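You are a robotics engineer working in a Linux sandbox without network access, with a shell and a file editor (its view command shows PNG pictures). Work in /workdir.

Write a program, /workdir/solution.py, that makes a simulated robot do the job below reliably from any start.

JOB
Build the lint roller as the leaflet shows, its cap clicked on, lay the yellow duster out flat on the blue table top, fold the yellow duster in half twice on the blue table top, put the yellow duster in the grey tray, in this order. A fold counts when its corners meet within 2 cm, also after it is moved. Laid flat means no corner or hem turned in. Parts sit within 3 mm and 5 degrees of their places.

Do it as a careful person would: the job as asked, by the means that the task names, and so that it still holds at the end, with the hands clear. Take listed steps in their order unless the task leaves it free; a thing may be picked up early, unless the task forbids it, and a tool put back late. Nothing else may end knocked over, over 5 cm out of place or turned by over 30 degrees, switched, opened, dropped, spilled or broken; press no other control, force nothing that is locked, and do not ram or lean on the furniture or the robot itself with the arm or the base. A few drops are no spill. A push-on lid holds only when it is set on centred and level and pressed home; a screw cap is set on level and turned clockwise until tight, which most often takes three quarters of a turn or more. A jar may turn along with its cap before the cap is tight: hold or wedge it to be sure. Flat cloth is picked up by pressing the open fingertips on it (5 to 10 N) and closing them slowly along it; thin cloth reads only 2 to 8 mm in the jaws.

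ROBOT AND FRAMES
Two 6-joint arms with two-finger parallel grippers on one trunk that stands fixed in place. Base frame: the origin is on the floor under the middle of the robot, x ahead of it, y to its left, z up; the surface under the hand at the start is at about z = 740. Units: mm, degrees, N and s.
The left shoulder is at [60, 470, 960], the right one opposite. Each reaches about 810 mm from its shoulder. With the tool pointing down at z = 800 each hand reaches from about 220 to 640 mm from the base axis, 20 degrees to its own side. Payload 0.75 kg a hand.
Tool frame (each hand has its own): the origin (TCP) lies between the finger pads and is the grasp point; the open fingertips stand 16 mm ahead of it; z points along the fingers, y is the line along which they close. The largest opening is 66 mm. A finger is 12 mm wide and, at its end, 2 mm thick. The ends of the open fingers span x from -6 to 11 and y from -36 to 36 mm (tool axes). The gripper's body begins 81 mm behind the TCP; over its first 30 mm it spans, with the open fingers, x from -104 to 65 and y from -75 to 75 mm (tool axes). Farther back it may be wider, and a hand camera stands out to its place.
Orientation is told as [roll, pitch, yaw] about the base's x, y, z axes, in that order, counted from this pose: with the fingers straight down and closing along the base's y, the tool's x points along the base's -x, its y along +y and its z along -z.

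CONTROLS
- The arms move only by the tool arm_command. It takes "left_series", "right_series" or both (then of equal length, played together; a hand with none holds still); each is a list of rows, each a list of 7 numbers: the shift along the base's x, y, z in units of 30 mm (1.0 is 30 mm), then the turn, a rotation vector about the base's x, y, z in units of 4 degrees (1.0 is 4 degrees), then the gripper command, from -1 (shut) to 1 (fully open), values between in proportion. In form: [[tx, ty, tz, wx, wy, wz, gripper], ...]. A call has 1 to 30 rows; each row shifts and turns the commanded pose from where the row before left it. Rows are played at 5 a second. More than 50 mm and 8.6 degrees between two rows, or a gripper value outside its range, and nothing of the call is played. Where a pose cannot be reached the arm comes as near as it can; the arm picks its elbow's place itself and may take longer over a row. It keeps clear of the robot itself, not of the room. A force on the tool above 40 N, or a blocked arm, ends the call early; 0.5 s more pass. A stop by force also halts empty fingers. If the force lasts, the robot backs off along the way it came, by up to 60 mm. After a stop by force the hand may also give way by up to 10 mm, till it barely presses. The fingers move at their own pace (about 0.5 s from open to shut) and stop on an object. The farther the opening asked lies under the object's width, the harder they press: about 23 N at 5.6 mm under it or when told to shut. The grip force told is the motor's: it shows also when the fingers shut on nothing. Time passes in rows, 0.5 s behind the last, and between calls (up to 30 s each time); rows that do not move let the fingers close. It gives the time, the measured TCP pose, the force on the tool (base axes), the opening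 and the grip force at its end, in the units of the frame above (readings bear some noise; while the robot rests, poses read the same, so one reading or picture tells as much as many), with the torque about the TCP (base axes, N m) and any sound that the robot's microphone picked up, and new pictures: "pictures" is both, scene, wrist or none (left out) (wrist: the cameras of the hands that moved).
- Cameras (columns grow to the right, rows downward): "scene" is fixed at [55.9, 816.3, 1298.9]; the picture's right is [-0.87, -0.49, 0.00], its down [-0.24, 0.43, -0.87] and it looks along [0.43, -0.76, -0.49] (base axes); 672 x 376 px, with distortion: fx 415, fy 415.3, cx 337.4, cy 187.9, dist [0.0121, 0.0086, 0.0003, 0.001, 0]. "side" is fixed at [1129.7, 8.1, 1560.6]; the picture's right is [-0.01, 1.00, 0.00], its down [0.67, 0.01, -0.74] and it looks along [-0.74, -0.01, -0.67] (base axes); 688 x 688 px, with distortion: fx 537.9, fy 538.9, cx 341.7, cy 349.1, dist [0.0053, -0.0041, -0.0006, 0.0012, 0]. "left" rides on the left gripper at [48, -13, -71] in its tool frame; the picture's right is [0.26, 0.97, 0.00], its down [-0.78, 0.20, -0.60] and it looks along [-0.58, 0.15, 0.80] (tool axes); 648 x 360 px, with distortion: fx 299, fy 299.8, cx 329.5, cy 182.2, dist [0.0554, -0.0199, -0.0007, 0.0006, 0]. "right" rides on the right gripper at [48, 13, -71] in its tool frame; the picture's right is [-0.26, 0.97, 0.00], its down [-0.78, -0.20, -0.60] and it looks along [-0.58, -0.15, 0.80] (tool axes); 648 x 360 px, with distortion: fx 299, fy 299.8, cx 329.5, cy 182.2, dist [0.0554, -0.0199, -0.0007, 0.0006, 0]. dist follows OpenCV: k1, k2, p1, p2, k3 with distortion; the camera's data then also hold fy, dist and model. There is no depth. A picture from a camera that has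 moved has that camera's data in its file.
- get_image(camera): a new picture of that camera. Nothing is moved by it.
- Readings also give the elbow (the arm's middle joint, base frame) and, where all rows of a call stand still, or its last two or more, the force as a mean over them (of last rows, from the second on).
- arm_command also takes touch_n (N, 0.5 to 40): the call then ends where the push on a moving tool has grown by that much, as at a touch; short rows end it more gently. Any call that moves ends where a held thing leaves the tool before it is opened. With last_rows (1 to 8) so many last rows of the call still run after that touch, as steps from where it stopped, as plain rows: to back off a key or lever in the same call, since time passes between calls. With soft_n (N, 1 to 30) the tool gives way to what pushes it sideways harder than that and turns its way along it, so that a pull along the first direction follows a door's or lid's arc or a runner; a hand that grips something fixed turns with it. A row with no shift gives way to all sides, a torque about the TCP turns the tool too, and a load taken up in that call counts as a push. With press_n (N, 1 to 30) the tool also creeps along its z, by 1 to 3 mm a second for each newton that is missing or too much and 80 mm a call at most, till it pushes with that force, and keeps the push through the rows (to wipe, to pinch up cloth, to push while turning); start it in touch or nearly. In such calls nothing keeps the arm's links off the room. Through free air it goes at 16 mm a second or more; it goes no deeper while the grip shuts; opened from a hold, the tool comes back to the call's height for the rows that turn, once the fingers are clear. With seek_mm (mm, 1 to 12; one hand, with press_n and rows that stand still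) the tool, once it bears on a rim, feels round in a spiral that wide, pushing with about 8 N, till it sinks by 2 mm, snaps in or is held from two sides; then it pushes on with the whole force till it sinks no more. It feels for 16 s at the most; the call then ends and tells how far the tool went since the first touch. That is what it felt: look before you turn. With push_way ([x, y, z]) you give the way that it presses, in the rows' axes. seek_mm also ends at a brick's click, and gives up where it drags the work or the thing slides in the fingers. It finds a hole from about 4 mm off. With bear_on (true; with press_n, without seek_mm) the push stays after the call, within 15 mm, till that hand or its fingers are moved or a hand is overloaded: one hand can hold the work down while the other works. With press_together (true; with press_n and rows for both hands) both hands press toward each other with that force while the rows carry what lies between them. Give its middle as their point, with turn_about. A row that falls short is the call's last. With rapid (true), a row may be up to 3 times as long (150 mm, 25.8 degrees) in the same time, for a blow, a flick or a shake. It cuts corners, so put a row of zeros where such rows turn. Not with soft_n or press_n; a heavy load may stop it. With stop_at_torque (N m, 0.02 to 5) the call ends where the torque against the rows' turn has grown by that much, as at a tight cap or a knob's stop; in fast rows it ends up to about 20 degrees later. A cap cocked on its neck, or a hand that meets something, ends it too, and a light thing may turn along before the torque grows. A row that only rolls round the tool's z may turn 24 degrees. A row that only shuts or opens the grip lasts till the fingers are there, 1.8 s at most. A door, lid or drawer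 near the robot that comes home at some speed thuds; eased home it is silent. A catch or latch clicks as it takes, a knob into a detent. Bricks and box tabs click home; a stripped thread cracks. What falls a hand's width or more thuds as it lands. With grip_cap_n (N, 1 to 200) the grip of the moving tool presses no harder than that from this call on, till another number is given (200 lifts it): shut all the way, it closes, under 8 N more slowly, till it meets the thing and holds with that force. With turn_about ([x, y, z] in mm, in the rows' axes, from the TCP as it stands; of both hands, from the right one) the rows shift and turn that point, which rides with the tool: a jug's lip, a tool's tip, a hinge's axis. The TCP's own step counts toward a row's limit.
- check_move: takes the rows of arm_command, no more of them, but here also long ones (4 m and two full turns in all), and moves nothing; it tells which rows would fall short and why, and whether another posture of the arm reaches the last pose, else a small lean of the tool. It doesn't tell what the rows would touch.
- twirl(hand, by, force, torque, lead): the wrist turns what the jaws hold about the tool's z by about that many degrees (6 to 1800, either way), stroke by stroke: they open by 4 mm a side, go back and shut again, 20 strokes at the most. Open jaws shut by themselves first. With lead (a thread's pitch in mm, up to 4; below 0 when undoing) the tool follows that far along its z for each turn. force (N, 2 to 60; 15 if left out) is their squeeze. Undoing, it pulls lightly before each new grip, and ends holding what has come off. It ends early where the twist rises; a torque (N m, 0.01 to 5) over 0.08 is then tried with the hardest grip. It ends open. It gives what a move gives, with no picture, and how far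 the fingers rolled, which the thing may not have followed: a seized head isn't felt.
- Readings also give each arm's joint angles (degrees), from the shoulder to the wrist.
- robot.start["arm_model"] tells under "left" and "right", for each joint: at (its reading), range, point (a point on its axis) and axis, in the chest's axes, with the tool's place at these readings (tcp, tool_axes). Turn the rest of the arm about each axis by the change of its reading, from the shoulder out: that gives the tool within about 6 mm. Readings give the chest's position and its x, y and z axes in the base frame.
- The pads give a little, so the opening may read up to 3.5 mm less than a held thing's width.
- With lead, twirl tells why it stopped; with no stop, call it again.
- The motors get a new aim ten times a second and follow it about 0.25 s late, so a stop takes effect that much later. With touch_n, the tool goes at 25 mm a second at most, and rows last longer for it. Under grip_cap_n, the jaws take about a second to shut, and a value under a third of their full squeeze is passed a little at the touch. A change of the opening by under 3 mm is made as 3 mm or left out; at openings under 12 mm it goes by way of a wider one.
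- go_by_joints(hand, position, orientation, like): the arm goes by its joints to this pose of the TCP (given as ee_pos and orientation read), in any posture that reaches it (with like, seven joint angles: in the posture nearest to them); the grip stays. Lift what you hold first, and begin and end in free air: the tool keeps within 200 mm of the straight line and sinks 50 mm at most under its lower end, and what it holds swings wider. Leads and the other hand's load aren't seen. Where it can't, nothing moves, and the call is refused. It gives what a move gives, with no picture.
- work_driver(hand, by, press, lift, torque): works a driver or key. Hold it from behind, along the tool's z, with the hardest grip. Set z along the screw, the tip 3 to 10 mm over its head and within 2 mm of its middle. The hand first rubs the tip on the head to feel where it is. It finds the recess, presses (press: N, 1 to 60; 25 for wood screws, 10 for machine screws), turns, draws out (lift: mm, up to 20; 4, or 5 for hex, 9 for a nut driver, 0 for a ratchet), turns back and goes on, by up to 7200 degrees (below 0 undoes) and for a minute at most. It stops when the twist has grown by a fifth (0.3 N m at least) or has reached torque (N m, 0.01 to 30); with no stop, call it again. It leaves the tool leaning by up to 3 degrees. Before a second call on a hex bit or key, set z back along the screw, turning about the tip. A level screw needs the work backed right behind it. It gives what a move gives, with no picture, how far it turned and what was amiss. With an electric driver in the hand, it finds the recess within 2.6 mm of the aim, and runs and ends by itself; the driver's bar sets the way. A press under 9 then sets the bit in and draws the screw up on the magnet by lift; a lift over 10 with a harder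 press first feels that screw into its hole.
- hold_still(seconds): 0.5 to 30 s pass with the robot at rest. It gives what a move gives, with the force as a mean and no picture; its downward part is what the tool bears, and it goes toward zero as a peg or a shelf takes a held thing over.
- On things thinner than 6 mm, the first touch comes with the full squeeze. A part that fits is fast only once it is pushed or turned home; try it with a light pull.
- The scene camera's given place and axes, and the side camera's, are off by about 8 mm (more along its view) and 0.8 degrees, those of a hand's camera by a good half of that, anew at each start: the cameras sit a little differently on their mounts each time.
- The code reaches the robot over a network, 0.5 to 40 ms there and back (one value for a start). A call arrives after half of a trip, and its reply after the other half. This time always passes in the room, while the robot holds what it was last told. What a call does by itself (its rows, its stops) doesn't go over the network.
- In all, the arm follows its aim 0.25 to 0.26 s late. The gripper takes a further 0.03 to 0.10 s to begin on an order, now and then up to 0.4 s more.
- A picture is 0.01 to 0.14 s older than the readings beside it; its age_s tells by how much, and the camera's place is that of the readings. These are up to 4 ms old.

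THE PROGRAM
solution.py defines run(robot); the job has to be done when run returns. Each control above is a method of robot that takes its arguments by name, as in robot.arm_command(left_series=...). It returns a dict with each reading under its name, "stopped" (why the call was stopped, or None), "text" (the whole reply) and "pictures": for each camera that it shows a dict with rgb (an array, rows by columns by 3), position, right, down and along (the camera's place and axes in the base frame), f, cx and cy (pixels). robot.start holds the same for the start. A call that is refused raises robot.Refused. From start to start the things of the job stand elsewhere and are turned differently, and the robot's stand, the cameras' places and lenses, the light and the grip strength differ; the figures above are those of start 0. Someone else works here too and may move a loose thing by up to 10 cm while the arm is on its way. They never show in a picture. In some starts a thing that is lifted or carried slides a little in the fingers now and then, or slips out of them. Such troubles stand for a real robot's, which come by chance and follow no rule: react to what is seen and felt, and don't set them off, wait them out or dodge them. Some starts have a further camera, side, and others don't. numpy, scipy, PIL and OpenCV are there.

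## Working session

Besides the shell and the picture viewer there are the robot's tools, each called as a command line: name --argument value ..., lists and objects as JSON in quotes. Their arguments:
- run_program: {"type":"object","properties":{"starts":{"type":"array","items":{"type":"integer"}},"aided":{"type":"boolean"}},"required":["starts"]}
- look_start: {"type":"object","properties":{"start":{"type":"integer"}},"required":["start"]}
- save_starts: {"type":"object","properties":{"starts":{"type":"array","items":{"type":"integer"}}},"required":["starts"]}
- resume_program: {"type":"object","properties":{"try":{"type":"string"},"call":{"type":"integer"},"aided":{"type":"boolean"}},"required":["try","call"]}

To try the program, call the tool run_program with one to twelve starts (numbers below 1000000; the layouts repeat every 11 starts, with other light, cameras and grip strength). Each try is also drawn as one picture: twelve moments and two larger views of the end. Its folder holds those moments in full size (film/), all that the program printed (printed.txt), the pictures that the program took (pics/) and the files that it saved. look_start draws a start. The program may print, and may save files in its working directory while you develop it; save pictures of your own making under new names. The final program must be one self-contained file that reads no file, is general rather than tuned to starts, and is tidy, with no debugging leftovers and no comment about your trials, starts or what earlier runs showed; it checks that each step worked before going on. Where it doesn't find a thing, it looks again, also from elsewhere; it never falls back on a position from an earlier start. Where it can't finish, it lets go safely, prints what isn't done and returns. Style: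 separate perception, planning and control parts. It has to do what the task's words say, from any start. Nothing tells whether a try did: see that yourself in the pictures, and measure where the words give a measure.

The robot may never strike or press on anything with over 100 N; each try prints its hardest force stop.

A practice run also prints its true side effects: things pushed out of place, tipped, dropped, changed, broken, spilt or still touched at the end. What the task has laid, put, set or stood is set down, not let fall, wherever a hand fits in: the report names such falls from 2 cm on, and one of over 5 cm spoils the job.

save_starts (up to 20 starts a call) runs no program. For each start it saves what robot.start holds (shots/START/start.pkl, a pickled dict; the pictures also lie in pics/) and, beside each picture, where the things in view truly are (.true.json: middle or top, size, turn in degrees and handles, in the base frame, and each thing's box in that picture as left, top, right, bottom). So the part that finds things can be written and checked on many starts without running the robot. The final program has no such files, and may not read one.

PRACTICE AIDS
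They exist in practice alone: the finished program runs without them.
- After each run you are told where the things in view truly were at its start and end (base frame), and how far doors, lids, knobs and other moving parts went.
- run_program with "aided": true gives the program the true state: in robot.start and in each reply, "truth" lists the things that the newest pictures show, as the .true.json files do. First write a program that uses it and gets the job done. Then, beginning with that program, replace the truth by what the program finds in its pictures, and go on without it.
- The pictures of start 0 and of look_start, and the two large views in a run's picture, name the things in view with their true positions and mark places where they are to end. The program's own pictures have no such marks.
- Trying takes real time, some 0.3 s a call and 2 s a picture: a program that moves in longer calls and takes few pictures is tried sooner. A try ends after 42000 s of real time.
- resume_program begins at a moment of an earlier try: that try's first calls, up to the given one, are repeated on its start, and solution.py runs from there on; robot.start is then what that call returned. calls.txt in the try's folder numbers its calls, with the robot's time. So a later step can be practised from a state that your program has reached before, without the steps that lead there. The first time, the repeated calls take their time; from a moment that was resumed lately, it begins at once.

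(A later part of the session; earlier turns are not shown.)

```bash
cd /workdir && cat src/a_geometry.py src/b_vision.py
```

```text
"""Build a lint roller, then spread a duster, fold it twice and put it in a tray.

The program has five parts: geometry, perception, planning, control and the job.
Lengths are in mm and angles in degrees, in the robot's base frame unless told otherwise.
"""
from collections import namedtuple
from itertools import combinations, product

import cv2
import numpy as np
from scipy.optimize import least_squares
from scipy.spatial.transform import Rotation

# ======================================================================================
# Geometry
# ======================================================================================

TABLE_Z = 740.0
HANDS = ("left", "right")
OPEN, SHUT = 66.0, 0.0
UP = np.array([0.0, 0.0, 1.0])
TOOL_DOWN = np.diag([-1.0, 1.0, -1.0])


class Failure(Exception):
    """A step of the job can't be done."""


def unit(v):
    v = np.asarray(v, float)
    return v / np.maximum(np.linalg.norm(v, axis=-1, keepdims=True), 1e-9)


def norm(v):
    return np.linalg.norm(v, axis=-1)


def rot(vector):
    """The matrix of a rotation vector."""
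    return cv2.Rodrigues(np.radians(np.asarray(vector, float)))[0]


def rotvec(matrix):
    return np.degrees(Rotation.from_matrix(matrix).as_rotvec())


def turn_between(a, b):
    """The least rotation that takes direction a to direction b."""
    axis = np.cross(a, b)
    return rot(unit(axis) * np.degrees(np.arctan2(norm(axis), np.dot(a, b))))


def heading(v):
    return np.degrees(np.arctan2(v[1], v[0]))


def toward(angle):
    return np.array([np.cos(np.radians(angle)), np.sin(np.radians(angle))])


def wrap(angle):
    return (angle + 180) % 360 - 180


def at_height(xy, z):
    return np.array([xy[0], xy[1], z], float)


def tool_axes(azimuth, lean):
    """Tool axes with the fingers leaning from straight down toward the azimuth."""
    return rot([0, 0, azimuth]) @ rot([0, -lean, 0]) @ TOOL_DOWN


class Pose(namedtuple("Pose", "p R")):
    """A place p and axes R (as columns)."""

    def __matmul__(self, other):
        return Pose(self.p + self.R @ other.p, self.R @ other.R)

    def inverse(self):
        return Pose(-self.p @ self.R, self.R.T)

    def to_world(self, points):
        return np.asarray(points, float) @ self.R.T + self.p

    def to_local(self, points):
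        return (np.asarray(points, float) - self.p) @ self.R

    def shifted(self, by):
        return Pose(self.p + by, self.R)

    def nudged(self, step):
        """Shifted by step[:3] and turned by step[3:], both in its own axes."""
        return self @ Pose(np.asarray(step[:3], float), rot(step[3:]))

    def step_to(self, other):
        change = self.inverse() @ other
        return np.r_[change.p, rotvec(change.R)]


def between(a, b, share):
    """The pose that lies by that share along the straight way from pose a to pose b."""
    return a.nudged(share * a.step_to(b))


def upright(xy, z=TABLE_Z):
    return Pose(at_height(xy, z), np.eye(3))


class Arm:
    """The kinematics of one arm, with the calibration of its joints and its camera."""

    UPPER = np.array([60.0, 0.0, 300.0])
    FOREARM, HAND = 300.0, 199.75
    LIMITS = np.array([[-170, -98, 22, -120, 18, -168], [170, 66, 170, 120, 121, 168]])
    LINK_TO_TOOL = np.array([[0.0, 0, 1], [0, 1, 0], [-1, 0, 0]])

    def __init__(self, hand):
        self.hand = hand
        self.side = side = 1 if hand == "right" else -1
        self.shoulder = np.array([60.0, -470.0 * side, 960.0])
        self.offsets = np.zeros(6)
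        along = unit([-0.5766, -0.1527 * side, 0.8026])
        right = unit(np.cross([0, 0, side], along) * side * -1)
        self.mount = Pose(np.array([48.1, 12.7 * side, -71.4]),
                          np.column_stack([right, np.cross(along, right), along]))

    def links(self, q):
        """The elbow, the wrist and the tool's pose at the joint angles q."""
        waist = rot([0, 0, self.side * q[0]])
        elbow = self.shoulder + waist @ rot([0, q[1], 0]) @ self.UPPER
        forearm = waist @ rot([0, q[1] + q[2] - 90, 0])
        wrist = elbow + self.FOREARM * forearm[:, 0]
        axes = (forearm @ rot([self.side * q[3], 0, 0]) @ rot([0, q[4], 0])
                @ rot([self.side * q[5], 0, 0]) @ self.LINK_TO_TOOL)
        return elbow, wrist, Pose(wrist + self.HAND * axes[:, 2], axes)

    def pose(self, q):
        return self.links(q)[2]

    def joints(self, pose):
        """The joint angles for a tool pose, with the arm stretched where it is too far."""
        span = pose.p - self.HAND * pose.R[:, 2] - self.shoulder
        upper = norm(self.UPPER)
        length = np.clip(norm(span), 20, upper + self.FOREARM - 1e-6)
        rise = np.degrees(np.arcsin(unit(span)[2]))
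        at_shoulder, at_wrist = (np.degrees(np.arccos((a * a + length ** 2 - b * b) / (2 * a * length)))
                                 for a, b in ((upper, self.FOREARM), (self.FOREARM, upper)))
        lift = np.degrees(np.arctan2(self.UPPER[2], self.UPPER[0])) - rise - at_shoulder
        dip = at_wrist - rise
        m = (rot([0, 0, heading(span)]) @ rot([0, dip, 0])).T @ pose.R @ self.LINK_TO_TOOL.T
        return np.array([self.side * heading(span), lift, dip + 90 - lift,
                         self.side * heading([-m[2, 0], m[1, 0]]),
                         np.degrees(np.arccos(np.clip(m[0, 0], -1, 1))),
                         self.side * heading([m[0, 2], m[0, 1]])])

    def leeway(self, pose):
        """How far the joints are from their limits at a tool pose; below zero it is out of reach."""
        q = self.joints(pose) - self.offsets
        return min((q - self.LIMITS[0]).min(), (self.LIMITS[1] - q).min())

    def reading(self, reply):
        """The joint angles and the tool's pose as the motors tell them."""
        q = np.delete(np.array(reply[self.hand + "_joint angles"], float), 2)
        turn = Rotation.from_euler("xyz", reply[self.hand + "_orientation"], degrees=True)
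        return q, Pose(np.array(reply[self.hand + "_ee_pos"], float), turn.as_matrix() @ TOOL_DOWN)

    def corrected(self, q, told, play=0.0):
        """Where the tool truly is when the motors tell q and the pose told."""
        return self.pose(q + self.offsets + play) @ self.pose(q).inverse() @ told

    def outward(self, point):
        return heading(np.asarray(point)[:2] - self.shoulder[:2])


# A finger's cross sections in the tool frame: z, the span in x, the span in y beyond the opening.
FINGER_SECTIONS = [(15.4, (-0.9, 8.7), (0, 2.2)), (-30, (-19, 21), (3, 22)), (-40, (-28, 31), (3, 28)),
                   (-52, (-26, 29), (3, 28)), (-66, (-19, 21), (3, 27))]
# The spans of the gripper's rail, back plate, bracket, front block, motor and wrist in the tool frame.
GRIPPER_BOXES = [((-17, 17), (-75, 75), (-100, -76)), ((-35, 33), (-75, 75), (-101, -98)),
                 ((-38, -20), (-13, 13), (-135, -87)), ((-115, -58), (-24, 24), (-138, -97)),
                 ((-35, 15), (-22, 22), (-135, -100)), ((-33, 33), (-33, 33), (-225, -135))]


def finger_blocks(opening):
    """The corners of the convex pieces of both fingers, in the tool frame."""
    return [np.array([[x, side * (opening / 2 + y), z] for z, xs, ys in pair for x in xs for y in ys])
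            for side in (-1, 1) for pair in zip(FINGER_SECTIONS, FINGER_SECTIONS[1:])]


# The roller's parts as stacks of round or ten-sided prisms (radius, bottom, top, sides),
# with the further circles (radius, height) that show on them.
Shape = namedtuple("Shape", "prisms circles")
SHAPES = {
    "holder": Shape([(36.0, 0, 5, 0), (16.4, 5, 48.7, 0)], []),
    "handle": Shape([(10.9, 48.7, 97.2, 0), (28.0, 97.2, 101.2, 0), (5.0, 101.2, 210.5, 0)], [(3.4, 213.4)]),
    "ring": Shape([(16.35, 0.6, 11.55, 0)], [(5.7, 12)]),
    "drum": Shape([(18.15, 0, 88, 10)], [(5.2, 88)]),
    "roll": Shape([(23.5, 0, 100, 0)], [(19.7, 100)]),
    "cap": Shape([(22.0, 0.3, 3, 0), (10.5, 3, 17.2, 0)], []),
    "cover": Shape([(27.2, 0, 125, 0)], []),
}
SHAPES["stand"] = Shape(SHAPES["holder"].prisms + SHAPES["handle"].prisms, SHAPES["handle"].circles)
PARTS = ("ring", "drum", "roll", "cap", "cover")

# A body's pose has its origin in the middle of its foot and its z along its axis.
Body = namedtuple("Body", "name pose")


def height_of(name):
    return SHAPES[name].prisms[-1][2]


def radius_of(name):
    return max(prism[0] for prism in SHAPES[name].prisms)


# ======================================================================================
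# Perception: pictures, outlines and calibration
# ======================================================================================

def soft(value, low, high):
    """A ramp from 0 at low to 1 at high."""
    return np.clip((value - low) / (high - low), 0, 1).astype(np.float32)


class View:
    """A picture of a hand's camera, with the arm's readings at that moment."""

    def __init__(self, arm, picture, reply):
        self.arm = arm
        self.q, self.told = arm.reading(reply)
        self.opening = reply[arm.hand + "_grip_width"]
        self.play = np.zeros(6)
        self.rgb = np.asarray(picture["rgb"])
        self.smooth = cv2.GaussianBlur(self.rgb.astype(np.float32), (0, 0), 0.6)
        self.matrix = np.array([[picture["f"], 0, picture["cx"]],
                                [0, picture.get("fy", picture["f"]), picture["cy"]], [0, 0, 1.0]])
        self.distortion = np.array(picture.get("dist", np.zeros(5)), float)
        self.refresh()

    def refresh(self):
        """Take the arm's newest calibration over."""
        self.tool = self.arm.corrected(self.q, self.told, self.play)
        self.camera = self.tool @ self.arm.mount
        self.free = np.zeros(self.rgb.shape[:2], bool)
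        self.free[4:-3, 3:-3] = True
        self.mask_fingers(self.tool, self.opening)

    def mask_fingers(self, tool, opening):
        """Leave out the pixels that a hand's fingers cover."""
        mask = np.zeros(self.free.shape, np.uint8)
        for block in finger_blocks(opening):
            corners = np.clip(self.project(tool.to_world(block)), -4e3, 4e3)
            cv2.fillConvexPoly(mask, cv2.convexHull(corners.astype(np.int32)), 1)
        self.free &= cv2.dilate(mask, np.ones((7, 7), np.uint8)) == 0

    def project(self, points, camera=None):
        local = (camera or self.camera).to_local(points)
        depth = np.maximum(local[..., 2], 1e-2)
        x, y = local[..., 0] / depth, local[..., 1] / depth
        k1, k2, p1, p2, k3 = self.distortion
        r2 = np.minimum(x * x + y * y, 1.8)
        gain = 1 + r2 * (k1 + r2 * (k2 + r2 * k3))
        xy = np.clip(x * y, -1, 1)
        u = x * gain + 2 * p1 * xy + p2 * (r2 + 2 * np.minimum(x * x, 2))
        v = y * gain + 2 * p2 * xy + p1 * (r2 + 2 * np.minimum(y * y, 2))
        return np.stack([u, v], -1) * np.diag(self.matrix)[:2] + self.matrix[:2, 2]

    def rays(self, pixels):
        flat = cv2.undistortPoints(np.asarray(pixels, float).reshape(-1, 1, 2), self.matrix, self.distortion)
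        return unit(np.column_stack([flat.reshape(-1, 2), np.ones(len(flat))]) @ self.camera.R.T)

    def on_level(self, pixels, z):
        """Where the pixels' rays meet the level z."""
        rays = self.rays(pixels)
        return self.camera.p + rays * ((z - self.camera.p[2]) / np.minimum(rays[:, 2], -0.05))[:, None]

    def sample(self, image, pixels):
        """The image's values at the pixels (rows by columns by 2), zero outside."""
        pixels = np.clip(pixels, -50, 2000).astype(np.float32)
        return cv2.remap(image, pixels[..., 0], pixels[..., 1], cv2.INTER_LINEAR)

    def shows(self, pixels):
        column, row = np.clip(np.round(pixels), 0, np.array(self.free.shape[::-1]) - 1).astype(int).T
        return self.free[row, column].T

    @property
    def colours(self):
        """How well each pixel fits each of the colours of the job, from 0 to 1."""
        if not hasattr(self, "_colours"):
            red, green, blue = np.moveaxis(np.log(self.smooth + 8), 2, 0)
            light, cool = (red + green + blue) / 3, blue - red
            table = self.free & (cool > 0.15) & (blue > green + 0.05) & (light > 3.9)
            if table.sum() > 2000:
                light, cool = light - np.median(light[table]), cool - np.median(cool[table])
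            else:
                light, cool = light - 4.85, cool - 0.4
            plain = soft(np.abs(red - green), 0.3, 0.2) * soft(np.abs(blue - green), 0.4, 0.25)
            self._colours = {
                "table": soft(cool, -0.28, -0.16) * soft(blue - green, 0.0, 0.06) * soft(light, -0.95, -0.7),
                "dark": soft(light, -0.24, -0.48),
                "grey": plain * soft(cool, -0.08, -0.2) * soft(light, -0.5, -0.25),
                "white": plain * soft(cool, -0.15, -0.28) * soft(light, -0.05, 0.2),
                "teal": soft(green - red, 0.35, 0.55) * soft(blue - green, 0.2, 0.08),
                "orange": soft(red - green, 0.22, 0.34) * soft(green - blue, 0.2, 0.35) * soft(light, -1.1, -0.7),
                "yellow": soft(1.0 * (green - blue) - 1.0 * np.abs(red - green - 0.1), 0.3, 0.55),
            }
        return self._colours

    def edges(self, pixels, normals, reach, plain):
        """The best edge along each normal: its pixel, and its strength from 0 to 1.

        Where plain is set, the surface behind the normal is even, so the first edge from there counts most.
        """
        steps = np.arange(-reach - 1, reach + 1.01, 0.5)
        line = pixels[:, None] + steps[None, :, None] * normals[:, None]
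        along = (normals[:, ::-1] * [-1, 1])[:, None]
        profile = sum(self.sample(self.smooth, line + k * along) for k in (-1, 0, 1)) / 3
        slope = norm(profile[:, 2:] - profile[:, :-2])
        before, here, after = slope[:, :-2], slope[:, 1:-1], slope[:, 2:]
        merit = np.sqrt(here) * (here >= before) * (here >= after) * np.exp(-0.78 * (steps[2:-2] / reach) ** 2)
        passed = np.maximum.accumulate(np.pad(slope, ((0, 0), (4, 0)))[:, :merit.shape[1]], 1)
        best = np.arange(len(pixels)), (merit / (1 + plain[:, None] * (passed / 15) ** 2)).argmax(1)
        a, b, c = before[best], here[best], after[best]
        offset = steps[2:-2][best[1]] + 0.5 * np.clip(0.5 * (a - c) / np.minimum(a - 2 * b + c, -1e-6), -1, 1)
        return pixels + offset[:, None] * normals, soft(b, 4, 16) * (merit[best] > 0)


# Model points (in the frame of their owner) and the edges that were found for them.
Match = namedtuple("Match", "points pixels normals weights")


def match_edges(view, pose, points, tangents, reach, camera=None):
    pixels = view.project(pose.to_world(points), camera)
    normals = unit(view.project(pose.to_world(points + 0.1 * tangents), camera) - pixels)[:, ::-1] * [1, -1]
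    if not len(points):
        return Match(points, pixels, normals, np.zeros(0))
    found, weights = view.edges(pixels, normals, reach, (np.abs(tangents[:, 2]) > 0.99) & (norm(points[:, :2]) > 12))
    return Match(points, found, normals, weights)


def misfit(view, pose, match, camera=None):
    """How far the model's points lie from their edges, in pixels."""
    return np.sum((view.project(pose.to_world(match.points), camera) - match.pixels) * match.normals, 1)


def calibrate_mount(view):
    """Find where the camera sits on the hand from the straight edges of the open fingers."""
    points, tangents = [], []
    for side in (-1, 1):
        def corner(x, y, z):
            return np.array([x, side * (view.opening / 2 + y), z])
        for a, b, share in ((corner(-0.9, 0, 15.4), corner(8.7, 0, 15.4), np.linspace(0.15, 0.85, 10)),
                            (corner(-0.9, 0, 15.4), corner(-17.2, 4.4, -30), np.linspace(0.03, 0.8, 25)),
                            (corner(8.7, 2.2, 15.4), corner(18.0, 21.4, -30), np.linspace(0.03, 0.8, 25))):
            points.append(a + share[:, None] * (b - a))
            tangents.append(np.tile(unit(b - a), (len(share), 1)))
    points, tangents = np.vstack(points), np.vstack(tangents)
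    tool, nominal = Pose(np.zeros(3), np.eye(3)), Arm(view.arm.hand).mount
    value = view.smooth.max(2)
    dark = cv2.morphologyEx((value < 0.42 * np.median(value[:100])).astype(np.uint8), cv2.MORPH_OPEN, np.ones((3, 3)))
    distance = np.minimum(sum(cv2.distanceTransform(m, cv2.DIST_L2, 3) for m in (dark, 1 - dark)), 10)
    shifts = np.mgrid[-14:15:1.5, -12:13:1.5, -14:15:2.0].reshape(3, -1).T
    pixels = view.project(points[None] - shifts[:, None], nominal)
    start = nominal.shifted(shifts[view.sample(10 - distance, pixels).mean(1).argmax()])
    step, spread = nominal.step_to(start), np.array([4, 4, 4, 0.3, 0.3, 0.3])
    for reach in (8, 5, 3, 2):
        match = match_edges(view, tool, points, tangents, reach, nominal.nudged(step))
        step = least_squares(lambda s: np.r_[match.weights * misfit(view, tool, match, nominal.nudged(s)),
                                             0.3 * s / spread], step, loss="cauchy", f_scale=reach / 3).x
    fits = np.abs(misfit(view, tool, match, nominal.nudged(step))) < 0.7
    if np.mean(fits * match.weights) < 0.6:
        return False
    view.arm.mount = nominal.nudged(step)
    view.refresh()
    return True


def hidden_by(body, eye, points):
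    """Which of the points the body hides from the eye."""
    origin = body.pose.to_local(eye)
    ray = body.pose.to_local(points) - origin
    ray[:, 2] += 1e-9
    a, b = np.sum(ray[:, :2] ** 2, 1) + 1e-12, ray[:, :2] @ origin[:2]
    hidden = np.zeros(len(points), bool)
    for radius, bottom, top, sides in SHAPES[body.name].prisms:
        square = b * b - a * (origin[:2] @ origin[:2] - (radius - (0.9 if sides else 0.3)) ** 2)
        root = np.sqrt(np.maximum(square, 0))
        ends = (np.array([[bottom + 0.2], [top - 0.2]]) - origin[2]) / ray[:, 2]
        enter = np.maximum.reduce([(-b - root) / a, ends.min(0), np.zeros_like(a)])
        leave = np.minimum.reduce([(-b + root) / a, ends.max(0), np.ones_like(a)])
        hidden |= (square > 0) & (leave > enter)
    return hidden


def outline(view, body, others=(), flats=False):
    """The visible points of a body's outline and their tangents, in the body's frame.

    With flats, a ten-sided prism is known to have flats that face the body's y axis.
    """
    shape, eye = SHAPES[body.name], body.pose.to_local(view.camera.p)
    points, tangents = [], []
    rims = [(r, h, sides) for r, *ends, sides in shape.prisms for h in ends if r > 6 or h == ends[0]]
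    for radius, height, sides in rims + [(r, h, 0) for r, h in shape.circles]:
        count = int(np.clip(600 * radius / norm(eye - height * UP), 12, 90))
        angle = (np.arange(count) + 0.5) * 360 / count
        facing = (angle // 36 + 0.5) * 36 if sides and flats else angle
        if sides and flats:
            radius = 0.97 * radius / np.cos(np.radians(angle - facing))
        points.append(np.column_stack([*(radius * toward(angle)), np.full(count, height)]))
        tangents.append(np.column_stack([*toward(facing + 90), np.zeros(count)]))
    for radius, bottom, top, sides in shape.prisms:
        if top - bottom > 8 and norm(eye[:2]) > 1.2 * radius:
            heights = np.linspace(bottom + 2, top - 2, int((top - bottom) / 3))
            for side in (-1, 1):
                angle = heading(eye) + side * np.degrees(np.arccos(radius / norm(eye[:2])))
                place = 1.02 * radius * toward(round(angle / 36) * 36) if sides and flats else radius * toward(angle)
                points.append(np.array([at_height(place, h) for h in heights]))
                tangents.append(np.tile(-side * UP, (len(heights), 1)))
    points, tangents = np.vstack(points), np.vstack(tangents)
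    world = body.pose.to_world(points)
    seen = view.shows(view.project(world))
    for other in (body, *others):
        seen &= ~hidden_by(other, view.camera.p, world)
    return points[seen], tangents[seen]


def swollen(points, by):
    """A body's points, moved away from its axis."""
    return points + by * unit(points * [1, 1, 0])


def match_body(view, body, reach, others=(), flats=False, swell=0.0):
    points, tangents = outline(view, body, others, flats)
    return match_edges(view, body.pose, swollen(points, swell), tangents, reach)._replace(points=points)


# A fitted body, the share of its outline that was found, and the edges that were matched.
Fit = namedtuple("Fit", "body quality match")


def fit_body(view, body, spread, reach=6, others=(), flats=False, pivot=0.0, start=np.zeros(6), swell=0.01):
    """Fit a body's pose to the edges in a view.

    spread tells how far it may be off (shifts and turns in its own axes, about the point at the
    height pivot on its axis) and swell how far its radius may be; start is a first guess of the step.
    """
    lift = Pose(pivot * UP, np.eye(3))
    centre, spread, step = body.pose @ lift, np.r_[spread, swell], np.r_[start, 0.0]

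    def moved(step):
        return centre.nudged(step[:6]) @ lift.inverse()

    def errors(step):
        return misfit(view, moved(step), match._replace(points=swollen(match.points, step[6])))

    for width in np.maximum(reach * np.array([1, 0.7, 0.45, 0, 0]), 2.0):
        match = match_body(view, Body(body.name, moved(step)), width, others, flats, step[6])
        if len(match.points) < 12:
            return Fit(body, 0.0, match)
        for _ in range(3):
            error = errors(step)
            slope = np.column_stack([(errors(step + 0.01 * e) - error) / 0.01 for e in np.eye(7)])
            weight = match.weights / (1 + (3.5 * error / width) ** 2) / (0.6 * width) ** 2
            step = step - np.linalg.solve(slope.T @ (weight[:, None] * slope) + np.diag(spread ** -2.0),
                                          slope.T @ (weight * error) + step / spread ** 2)
    slack = 0.6 + 150 / norm(moved(step).to_world(match.points) - view.camera.p).mean()
    found = match.weights * (np.abs(errors(step)) < min(slack, 1.6))
    LAST[:]=step #D
    return Fit(Body(body.name, moved(step)), float(found.mean()), match)
LAST=np.zeros(7) #D


# What shows around a standing thing's axis at the height of its plainest face:
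# rings (inner radius, outer radius) with the colour that is there, or with "-" isn't.
LOOKS = {
    "stand": (101.2, [(11, 25, "teal"), (32, 37, "-teal")]),
    "ring": (12, [(8, 14, "dark"), (21, 27, "-dark"), (21, 27, "table")]),
    "drum": (88, [(0, 3.5, "dark"), (8, 15, "grey"), (8, 15, "-dark")]),
    "roll": (100, [(0, 17, "dark"), (20.8, 22.6, "white")]),
    "cap": (6, [(0, 19, "teal"), (27, 32, "-teal"), (27, 32, "table")]),
    "cover": (125, [(0, 24, "orange"), (30, 34, "-orange")]),
}


def level_grid(low, high, z, pitch):
    """Points on a level, pitch apart: rows along x, columns along y."""
    xs, ys = (np.arange(a, b, pitch) for a, b in zip(low, high))
    return np.stack([*np.meshgrid(xs, ys, indexing="ij"), np.full((len(xs), len(ys)), z)], -1)


def find_standing(view, name, low, high, spread):
    """The fits of the best places, within a rectangle, at which the thing may stand."""
    height, rings = LOOKS[name]
    grid = level_grid(np.subtract(low, 40), np.add(high, 40), TABLE_Z + height, 1.5)
    pixels = view.project(grid)
    seen = view.sample(view.free.astype(np.float32), pixels)
    radius = 1.5 * norm(np.moveaxis(np.mgrid[-25:26, -25:26], 0, -1))
    score = np.ones(seen.shape, np.float32)
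    for inner, outer, colour in rings:
        kernel = ((radius >= inner) & (radius <= outer)).astype(np.float32)
        kernel /= kernel.sum()
        value = view.sample(view.colours[colour.lstrip("-")], pixels)
        value = 1 - value if colour[0] == "-" else value
        cover = cv2.filter2D(seen, -1, kernel, borderType=cv2.BORDER_CONSTANT)
        score *= cv2.filter2D(value * seen, -1, kernel, borderType=cv2.BORDER_CONSTANT) / np.maximum(cover, 0.75)
    if name == "cover":
        light = view.sample(np.log(view.smooth[..., 1] + 8), pixels)
        top, rim = (((radius > a) & (radius < b)).astype(np.float32) for a, b in ((21, 26), (29, 34)))
        score *= soft(cv2.filter2D(light, -1, top / top.sum() - rim / rim.sum()), -0.3, 0.3)
    fits = []
    for _ in range(3):
        row, column = np.unravel_index(score.argmax(), score.shape)
        if score[row, column] < 0.2:
            break
        fit = fit_body(view, Body(name, upright(grid[row, column])), spread, pivot=height)
        if len(fit.match.points) >= 25:
            fits.append(fit._replace(quality=fit.quality * min(1.0, 0.4 + score[row, column])))
        cv2.circle(score, (int(column), int(row)), 14, 0, -1)
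    return sorted(fits, key=lambda fit: -fit.quality)


def face_centre(body):
    return body.pose.to_world(LOOKS[body.name][0] * UP)


def agreeing(sightings, within):
    """Of (view, fit) pairs, the best group that tells one place, one fit a view."""
    best, best_weight = [], 0.0
    for _, seed in sightings:
        group = {}
        for view, fit in sorted(sightings, key=lambda pair: pair[1].quality):
            if norm(face_centre(fit.body) - face_centre(seed.body)) < within:
                group[view] = fit
        weight = sum(fit.quality ** 3 for fit in group.values())
        if weight > best_weight:
            best, best_weight = list(group.items()), weight
    return best


def calibrate_joints(arms, sightings):
    """Solve for the joints' offsets and the places of the things that the views show.

    sightings maps a thing's name to its (view, fit) pairs. Returns the things as bodies.
    """
    views = list({view: None for pairs in sightings.values() for view, _ in pairs})
    places = {name: np.median([face_centre(fit.body)[:2] for _, fit in pairs], 0) for name, pairs in sightings.items()}
    matches = {(view, name): fit.match for name, pairs in sightings.items() for view, fit in pairs}
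    index, count = {}, 0
    for key, size in [(arm, 6) for arm in arms] + [(view, 6) for view in views] + [(name, 2) for name in places]:
        index[key], count = np.arange(count, count + size), count + size
    priors = {arm: np.array([0.6, 0.6, 0.6, 2, 2, 3]) for arm in arms}
    priors.update({view: np.array([0.1, 0.1, 0.1, 0.15, 0.15, 0.2]) for view in views})
    for tolerance in (40, 15, 6, 3, 1.5, 1, 0.7, 0.7):
        bodies = {name: Body(name, upright(xy)) for name, xy in places.items()}
        normal, gradient = 1e-6 * np.eye(count), np.zeros(count)
        for key, spread in priors.items():
            normal[index[key], index[key]] += spread ** -2.0
            gradient[index[key]] += (key.play if key in views else key.offsets) / spread ** 2
        for view in views:
            varied = [view.arm.corrected(view.q, view.told, view.play + 0.01 * e) @ view.arm.mount for e in np.eye(6)]
            for name, body in bodies.items():
                if (view, name) not in matches:
                    continue
                if tolerance <= 1:
                    matches[view, name] = match_body(view, body, 2.5, [b for b in bodies.values() if b is not body])
                match = matches[view, name]
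                error = misfit(view, body.pose, match)
                by_joint = [misfit(view, body.pose, match, camera) for camera in varied]
                by_place = [misfit(view, body.pose.shifted(0.01 * e), match) for e in np.eye(3)[:2]]
                slope = (np.column_stack(2 * by_joint + by_place) - error[:, None]) / 0.01
                weight = match.weights / (1 + (error / tolerance) ** 2) / (1 + 0.3 * tolerance) ** 2
                rows = np.r_[index[view.arm], index[view], index[name]]
                normal[np.ix_(rows, rows)] += slope.T @ (weight[:, None] * slope)
                gradient[rows] += slope.T @ (weight * error)
        step = -np.linalg.solve(normal, gradient)
        for arm in arms:
            arm.offsets = arm.offsets + step[index[arm]]
        for view in views:
            view.play = view.play + step[index[view]]
            view.refresh()
        places = {name: xy + step[index[name]] for name, xy in places.items()}
    return {name: Body(name, upright(xy)) for name, xy in places.items()}
```

```bash
cd /workdir && cat src/c_scene.py src/e_planning.py src/f_control.py src/g_survey.py
```

```text
# ======================================================================================
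# Perception: the things on the table
# ======================================================================================

PARTS_AREA = (180, -250), (700, 560)
LEAFLET_SIZE = (195, 420, 265)
LEAFLET_LEAN = 36
TRAY_SIZE, TRAY_RIM, TRAY_FLOOR = 250, 770.0, 744.0


def find_parts(views, name, low, high, spread=(4, 4, 3, 1.5, 1.5, 1)):
    """The (view, fit) pairs that agree on where a standing thing is."""
    sightings = [(view, fit) for view in views for fit in find_standing(view, name, low, high, spread)
                 if fit.quality > 0.45]
    group = agreeing(sightings, 4.5 * spread[0])
    return group if any(fit.quality > 0.6 for _, fit in group) else []


def others_than(bodies, *names):
    return [body for name, body in bodies.items() if name not in names]


def sight(bodies, view, name):
    """A standing part as the view shows it at or near its known place, or None."""
    known = bodies[name]
    near = find_standing(view, name, known.pose.p[:2] - 60, known.pose.p[:2] + 60, (3, 3, 2, 1, 1, 1))
    guesses = [Body(name, known.pose.shifted([x, y, 0])) for x, y in product((0, -5, 5), repeat=2)]
    fits = [fit_body(view, body, (2, 2, 2, 0.7, 0.7, 1), 8, others_than(bodies, name))
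            for body in guesses + [fit.body for fit in near if fit.quality > 0.4]]
    best = max(fits, key=lambda fit: fit.quality * (len(fit.match.points) >= 25))
    note('sight',name,round(best.quality,2),len(best.match.points),best.body.pose.p-known.pose.p) #D
    if best.quality < 0.55 or len(best.match.points) < 25:
        return None
    return Body(name, Pose(best.body.pose.p, np.eye(3)))


def still_there(bodies, view, name):
    fit = fit_body(view, bodies[name], (2, 2, 1.5, 0.5, 0.5, 1), 4, others_than(bodies, name))
    return fit.quality > 0.6 and len(fit.match.points) >= 25


def fit_held(view, body, spread, others=(), search=True):
    """Fit a part in the fingers, which close along its y axis; it may have slid or turned between them."""
    def fit(x=0, z=0, turn=0, wider=0.0):
        return fit_body(view, body, spread + wider * np.array([1, 0, 1, 0, 2, 0]), 6 if search else 4, others,
                        flats=True, pivot=HOLDS[body.name].height, start=[x, 0, z, 0, turn, 0], swell=0.3)

    near = fit()
    if near.quality > 0.66 or not search:
        return near
    far = max((fit(*start, wider=6.0) for start in product((-6, 0, 6), (-12, -6, 0, 6), (-12, 0, 12))),
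              key=lambda fit: fit.quality * (len(fit.match.points) > 0.7 * len(near.match.points)))
    return far if far.quality > max(near.quality + 0.12, 0.6) else near


def contrast_map(views, colour, grid):
    """From 1 where the views show the colour at the grid's points to -1 where they show the table."""
    total, count = np.zeros(grid.shape[:2], np.float32), 0.5
    for view in views:
        pixels = view.project(grid)
        total += view.sample((view.colours[colour] - view.colours["table"]) * view.free, pixels)
        count = count + view.sample(view.free.astype(np.float32), pixels)
    return total / count


def find_patch(views, colour, low, high, z, inside, around, turns):
    """The pose at which a rectangle shows a colour and the rest of a larger one shows the table.

    The rectangles are (lowest x, highest x, half the width in y) in the pose's own frame.
    """
    pitch = 4.0
    grid = level_grid(low, high, z, pitch)
    contrast = contrast_map(views, colour, grid)
    offsets = np.moveaxis(np.mgrid[-62:63, -62:63], 0, -1) * pitch
    best = 0.45, None
    for turn in turns:
        x, y = offsets @ toward(turn), np.abs(offsets @ toward(turn + 90))
        core, whole = ((x > a) & (x < b) & (y < c) for a, b, c in (inside, around))
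        kernel = core / core.sum() - (whole & ~core) / (whole & ~core).sum()
        score = cv2.filter2D(contrast, -1, kernel.astype(np.float32), borderType=cv2.BORDER_CONSTANT)
        if score.max() > best[0]:
            best = score.max(), Pose(grid.reshape(-1, 3)[score.argmax()], rot([0, 0, turn]))
    return best[1]


def find_leaflet(views):
    """The middle of the foot of the leaflet's face, with x pointing away from the robot."""
    half = LEAFLET_SIZE[1] / 2
    return find_patch(views, "white", (380, -250), (850, 750), TABLE_Z,
                      (0, 30, half), (-30, 30, half + 20), range(-30, 31, 2))


def find_tray(views):
    """The middle of the tray at the height of its rim."""
    half = TRAY_SIZE / 2
    return find_patch(views, "grey", (150, -750), (750, -50), TRAY_RIM,
                      (-half, half, half), (-half - 25, half + 25, half + 25), range(-44, 45, 2))


# ======================================================================================
# Planning: room to move, routes and grasps
# ======================================================================================

def box_points(*spans, pitch=9.0):
    """Points on the faces of a box."""
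    axes = [np.linspace(a, b, int(np.ceil((b - a) / pitch)) + 1) for a, b in spans]
    points = np.stack(np.meshgrid(*axes), -1).reshape(-1, 3)
    return points[np.any((points == points.min(0)) | (points == points.max(0)), 1)]


GRIPPER_POINTS = np.vstack([box_points(*spans) for spans in GRIPPER_BOXES])


def finger_points(opening):
    rings = [np.stack([block, (block + block[[2, 3, 0, 1, 6, 7, 4, 5]]) / 2]) for block in finger_blocks(opening)]
    return np.vstack([np.linspace(ring[:, :4], ring[:, 4:], 6).reshape(-1, 3) for ring in rings])


def housing_points(arm):
    """The gripper without its fingers, in the tool frame."""
    return np.vstack([GRIPPER_POINTS, box_points((43, 66), (-11, 11), (-95, -73)) + [0, 13 * arm.side, 0]])


def body_points(body):
    return body.pose.to_world([at_height(radius * toward(angle), z)
                               for radius, bottom, top, _ in SHAPES[body.name].prisms
                               for z in np.linspace(bottom, top, int((top - bottom) / 10) + 2)
                               for angle in range(0, 360, 20)])


def distance_to(body, points):
    local = body.pose.to_local(points)
    from_axis, distances = norm(local[:, :2]), []
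    for radius, bottom, top, _ in SHAPES[body.name].prisms:
        gaps = np.column_stack([from_axis - radius, np.maximum(bottom - local[:, 2], local[:, 2] - top)])
        distances.append(norm(np.maximum(gaps, 0)) + np.minimum(gaps.max(1), 0))
    return np.min(distances, 0)


class Scene:
    """What is known to stand on the table."""

    def __init__(self):
        self.bodies = {}
        self.leaflet = self.tray = None

    def distance(self, points, skip=()):
        """How far each point is from the nearest obstacle other than the table."""
        x, _, z = points.T
        distances = [np.maximum.reduce([x - 177, z - 835, 780 - z])]
        distances += [distance_to(body, points) for name, body in self.bodies.items() if name not in skip]
        if self.leaflet is not None:
            x, y, z = self.leaflet.to_local(points).T
            cos, sin = toward(LEAFLET_LEAN)
            distances.append(np.maximum.reduce([z * sin - x * cos, x - LEAFLET_SIZE[0],
                                                np.abs(y) - LEAFLET_SIZE[1] / 2, z - LEAFLET_SIZE[2]]))
        if self.tray is not None and "tray" not in skip:
            x, y, z = self.tray.to_local(points).T
            distances.append(np.maximum(np.maximum(np.abs(x), np.abs(y)) - TRAY_SIZE / 2, z))
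        return np.min(distances, 0)

    def room(self, arm, pose, points, skip=()):
        """The least room around the arm at a pose; points are the hand's, in the tool frame."""
        elbow, wrist, _ = arm.links(arm.joints(pose))
        points = pose.to_world(points)
        return min(self.distance(points, skip).min(), points[:, 2].min() - TABLE_Z + 20,
                   self.distance(np.linspace(elbow, wrist, 12), skip).min() - 40)


def hand_points(arm, opening, held=None):
    """Points all over the hand and the body that it holds, in the tool frame."""
    return np.vstack([housing_points(arm), finger_points(opening)] + ([body_points(held)] if held else []))


def straight(start, goal, pace=38.0, turn=6.2):
    """The poses along the straight way to a goal, one for each row."""
    step = start.step_to(goal)
    count = int(np.ceil(max(norm(step[:3]) / pace, norm(step[3:]) / turn, 1e-3)))
    return [between(start, goal, share) for share in np.arange(1, count + 1) / count]


def by_joints(arm, start, goal, pace=40.0):
    """The poses along an even turn of all joints to a goal, one for each row."""
    first, last = arm.joints(start), arm.joints(goal)
    fine = [arm.pose(q) for q in np.linspace(first, last, 9)]
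    steps = np.array([a.step_to(b) for a, b in zip(fine, fine[1:])])
    count = int(np.ceil(8 * max(norm(steps[:, :3]).max() / pace, norm(steps[:, 3:]).max() / 6.2, 1e-3)))
    return [arm.pose(q) for q in np.linspace(first, last, count + 1)[1:]]


def raised(arm, pose, z):
    """A pose straight above the given one, at the height z or as near to it as the arm gets."""
    for height in np.arange(z, pose.p[2], -15.0):
        higher = Pose(at_height(pose.p, height), pose.R)
        if arm.leeway(higher) > 0:
            return higher
    return pose


def plan_route(scene, arm, start, goal, points, pace=40.0):
    """The lowest way between two poses that keeps clear of things, or else the clearest one."""
    wanted = min(30, *(scene.room(arm, pose, points) - 3 for pose in (start, goal)))
    best = -np.inf, None
    for z in (0, 860, 920, 980, 1030, 1080, 1130):
        first, last = raised(arm, start, z), raised(arm, goal, z)
        middle = by_joints(arm, first, last, pace)
        path = (straight(start, first, pace) if first is not start else []) + middle
        path += straight(last, goal, pace) if last is not goal else []
        checked = [start] + path
        checked += [between(a, b, 0.5) for a, b in zip(checked, path)]
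        room = min(scene.room(arm, pose, points) for pose in checked)
        room = min(room - wanted, *(scene.room(arm, pose, points) - 25 for pose in middle[2:-2]), np.inf)
        if room >= 0:
            return path
        best = max(best, (room, path), key=lambda pair: pair[0])
    return best[1]


# How a part is held: the tool's point that its axis runs through, that point's height on the
# part, the part's width there, the most that the fingers may press, and the leans to choose from.
Hold = namedtuple("Hold", "point height width squeeze leans")
HOLDS = {
    "ring": Hold((4, 0, 11), 7.5, 32.0, 200, (36, 42, 48)),
    "drum": Hold((2, 0, 4), 36.0, 35.5, 200, (30, 36, 44, 24)),
    "roll": Hold((2, 0, 4), 36.0, 47.0, 6, (33, 38, 45)),
    "cap": Hold((4, 0, 11), 12.0, 21.0, 200, (28, 36, 44, 20)),
    "cover": Hold((2, 0, 6), 40.0, 54.4, 12, (38, 44, 50)),
}
# The heights on the stand at which a part's foot clears everything, meets its guide and is seated,
# what guides it, and the tilt at which a sleeve is hooked over that guide.
Seat = namedtuple("Seat", "clear entry home guide tilt")
SEATS = {
    "ring": Seat(213.4, 213.4, 101.2, "handle", 0),
    "drum": Seat(213.4, 213.4, 113.2, "handle", 0),
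    "roll": Seat(213.4, 201.2, 101.2, "drum", 12),
    "cap": Seat(213.4, 213.4, 201.8, "handle", 0),
    "cover": Seat(220.0, 204.5, 101.2, "roll", 0),
}
BACK_OFF = 75.0
HOVER = 25.0


def holding(body, azimuth, lean):
    """The tool's pose that holds an upright part."""
    hold, axes = HOLDS[body.name], tool_axes(azimuth, lean)
    return Pose(body.pose.p + hold.height * UP - axes @ hold.point, axes)


def carrying(held, place, azimuth):
    """The tool's pose that brings a held body to a place, with the fingers toward the azimuth."""
    axes = TOOL_DOWN @ turn_between(held.pose.R[:, 2], -UP)
    axes = turn_between(UP, place.R[:, 2]) @ rot([0, 0, azimuth + 90 - heading(axes[:, 1])]) @ axes
    return Pose(place.p - axes @ held.pose.p, axes)


def backed_off(pose, by=BACK_OFF):
    return pose.shifted(-by * pose.R[:, 2])


def on_stand(scene, height):
    return scene.bodies["stand"].pose.nudged([0, 0, height, 0, 0, 0])


def rate(scene, arm, poses, touched):
    """How well a row of poses suits the open hand, apart from the things it works on; below zero it doesn't."""
    leeway = min(arm.leeway(pose) for pose in poses)
    if leeway < 0:
        return leeway - 100
    points = hand_points(arm, OPEN)
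    room = min(scene.room(arm, pose, points, touched) for pose in poses) - 4
    if room < 0:
        return room
    return 18 + min(room, 16) + 0.3 * min(leeway, 15) - 0.1 * abs(arm.joints(poses[0])[5])


def plan_placing(scene, arm, held):
    """The rating of the best azimuth at which to lower a held part onto the stand, and that azimuth."""
    seat, options = SEATS[held.name], []
    built = ("stand", *PARTS[:PARTS.index(held.name)])
    for azimuth in range(-70, 31, 10):
        first, last = (carrying(held, on_stand(scene, height), azimuth) for height in (seat.clear + HOVER, seat.home))
        rating = rate(scene, arm, [last, backed_off(last), between(first, last, 0.5), first], built)
        options.append((rating - 0.1 * abs(azimuth + 15) * (rating > 0), azimuth))
    return max(options)


def plan_watching(scene, arm, azimuth):
    """A pose from which the other hand's camera sees across a hand that works at the stand toward the azimuth."""
    options, points = [], hand_points(arm, OPEN)
    for across, distance, lean in product(azimuth + np.arange(60, 121, 10), range(170, 330, 30), (45, 35)):
        place = scene.bodies["stand"].pose.p[:2] - distance * toward(across)
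        pose = Pose(at_height(place, 980 + 0.02 * distance * (45 - lean)), tool_axes(across, lean))
        lack = min(arm.leeway(pose) - 4, 0) + min(scene.room(arm, pose, points) - 30, 0)
        options.append((10 * lack - abs(across - azimuth - 90) - 0.3 * distance, pose))
    return max(options, key=lambda option: option[0])[1]


def plan_grasp(scene, arm, body):
    """The rating of the best pose in which to take a standing part to the stand, and that pose."""
    options, leans = [], HOLDS[body.name].leans
    for lean in leans:
        placing, _ = plan_placing(scene, arm, Body(body.name, holding(body, 0, lean).inverse() @ body.pose))
        for azimuth in np.arange(-136, 137, 8) + arm.outward(body.pose.p):
            grasp = holding(body, azimuth, lean)
            poses = [grasp, backed_off(grasp, BACK_OFF / 2), backed_off(grasp), grasp.shifted(70 * UP),
                     grasp.shifted(140 * UP)]
            rating = rate(scene, arm, poses, [body.name]) + 5 * min(placing, 0)
            options.append((rating - 0.3 * abs(lean - leans[0]) * (rating > 0), grasp))
    return max(options, key=lambda option: option[0])


# ======================================================================================
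# Control
# ======================================================================================

class Rig:
    """Moves the hands to true poses and takes their pictures.

    Every move starts from where the tool is read to be, so the joints' lag never adds up.
    """

    # How far the command of each joint must turn back before friction lets the joint follow.
    DEAD_BAND = np.array([0.6, 0.9, 0.9, 0.1, 0.1, 0.1])

    def __init__(self, robot):
        self.robot, self.reply = robot, robot.start
        self.arms = {hand: Arm(hand) for hand in HANDS}
        self.openings = {hand: OPEN if self.width(hand) > 60 else SHUT for hand in HANDS}
        self.ways = {hand: np.zeros(6) for hand in HANDS}
        self.held = dict.fromkeys(HANDS)
        self.heard = []
        self.scene = Scene()

    def pose(self, hand):
        return self.arms[hand].corrected(*self.arms[hand].reading(self.reply))

    def width(self, hand):
        return self.reply[hand + "_grip_width"]

    def force(self, hand):
        return np.array(self.reply.get(hand + "_mean force", self.reply[hand + "_force"]))

    def _rows(self, hand, path, count, opening):
        arm = self.arms[hand]
        angles = [arm.joints(pose) - arm.offsets for pose in [self.pose(hand)] + list(path)]
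        told, first_ways, turning = [arm.pose(angles[0])], self.ways[hand], angles[0]
        for q in angles[1:]:
            moved = np.abs(q - turning) > 0.04
            self.ways[hand] = np.where(moved, np.sign(q - turning), self.ways[hand])
            turning = np.where(moved, q, turning)
            told.append(arm.pose(q + (self.ways[hand] - first_ways) * self.DEAD_BAND / 2))
        told += told[-1:] * (count - len(path))
        first, last = np.broadcast_to(self.openings[hand] if opening is None else opening, 2)
        self.openings[hand] = last
        return [[*map(float, np.r_[(b.p - a.p) / 30, rotvec(b.R @ a.R.T) / 4, width / 33 - 1])]
                for a, b, width in zip(told, told[1:], np.linspace(first, last, count))]

    def play(self, paths, rest=1, opening=None, **options):
        """Lead the hands along their paths, one pose a row. Returns why it was stopped, if it was.

        opening is what the fingers go to: one width, or one for the first and one for the last row.
        """
        count = max(map(len, paths.values())) + rest
        rows = {hand: self._rows(hand, path, count, opening) for hand, path in paths.items()}
        for first in range(0, count, 30):
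            series = {hand + "_series": part[first:first + 30] for hand, part in rows.items()}
            self.reply = self.robot.arm_command(**series, **options)
            self.heard.append(str(self.reply.get("heard", "")))
            if self.reply["stopped"]:
                break
        return self.reply["stopped"]

    def move(self, hand, goal, pace=40.0, **options):
        return self.play({hand: straight(self.pose(hand), goal, pace)}, **options)

    def shift(self, hand, by, **options):
        return self.move(hand, self.pose(hand).shifted(by), **options)

    def grip(self, hand, opening, rest=2, **options):
        return self.play({hand: []}, rest, opening, **options)

    def travel(self, hand, goal, **options):
        """Go to a pose that may be far off, clear of the things on the table."""
        arm, held = self.arms[hand], self.held[hand]
        points = hand_points(arm, self.width(hand), held)
        path = plan_route(self.scene, arm, self.pose(hand), goal, points, 28.0 if held else 38.0)
        return self.play({hand: path}, **options)

    def settle(self, hand, goal, within=1.0, tries=8):
        """Take up the joints' friction until the tool is at the goal."""
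        for _ in range(tries):
            step = self.pose(hand).step_to(goal)
            if norm(step[:3]) < within and norm(step[3:]) < within:
                return
            self.move(hand, goal, rest=0)

    def look(self, hand):
        """A picture of the hand's camera, once the arm is at rest."""
        self.play({hand: []}, pictures="wrist")
        return View(self.arms[hand], self.reply["pictures"][hand], self.reply)


# ======================================================================================
# The job: looking round
# ======================================================================================

def looking(x, y, z, azimuth, lean):
    return Pose(np.array([x, y, z], float), tool_axes(azimuth, lean))


PARKED = {"left": looking(300, 470, 1080, 0, 0), "right": looking(300, -440, 1080, 0, 0)}
PART_VIEWS = {
    "left": [looking(330, 240, 1080, 0, 0), looking(370, 170, 1050, -10, -19), looking(320, 100, 1040, -50, -8),
             looking(370, 120, 1050, 55, -5), looking(370, 290, 1070, 0, -24), looking(380, 400, 1060, -25, -20),
             looking(430, 420, 1050, -95, 0), looking(280, 360, 1040, -15, 12)],
    "right": [looking(340, 0, 1050, 75, 15), looking(410, 0, 1010, 95, 18), looking(300, -20, 1010, 95, 5),
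              looking(330, -60, 1060, 30, 5)],
}
TRAY_VIEWS = [looking(380, -300, 1080, 0, -15), looking(380, -420, 1080, 0, -20), looking(400, -280, 1070, -70, -10)]
SECOND_VIEWS = [looking(450, 330, 1060, 0, -15), looking(430, 130, 1050, -30, 0), looking(330, 330, 1050, -100, -15),
                looking(330, 150, 1050, 70, -15), looking(350, 60, 1030, -60, 0)]


def tour(rig, hand, poses):
    views = []
    for pose in poses:
        rig.travel(hand, pose)
        views.append(rig.look(hand))
    return views


def survey(rig):
    """Calibrate the arms and their cameras, and find everything on the table."""
    scene = rig.scene
    tray_views = tour(rig, "right", TRAY_VIEWS)
    views = tour(rig, "left", PART_VIEWS["left"])
    rig.travel("left", PARKED["left"])
    views += tour(rig, "right", PART_VIEWS["right"])
    rig.travel("right", PARKED["right"])
    for arm in rig.arms.values():
        if not any(calibrate_mount(view) for view in tray_views + views if view.arm is arm):
            print(f"The {arm.hand} camera keeps its nominal place: the fingers don't show well.")
    for view in tray_views + views:
        view.refresh()
    sightings = {name: find_parts(views, name, *PARTS_AREA, spread=(10, 10, 10, 3, 3, 1)) for name in LOOKS}
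    if min(map(len, sightings.values())) < 2:
        views += tour(rig, "left", SECOND_VIEWS)
        sightings = {name: find_parts(views, name, *PARTS_AREA, spread=(10, 10, 10, 3, 3, 1)) for name in LOOKS}
    scene.bodies = calibrate_joints(rig.arms.values(), {name: pairs for name, pairs in sightings.items() if pairs})
    for view in tray_views + views:
        view.refresh()
    scene.leaflet, scene.tray = find_leaflet(views), find_tray(tray_views)
```

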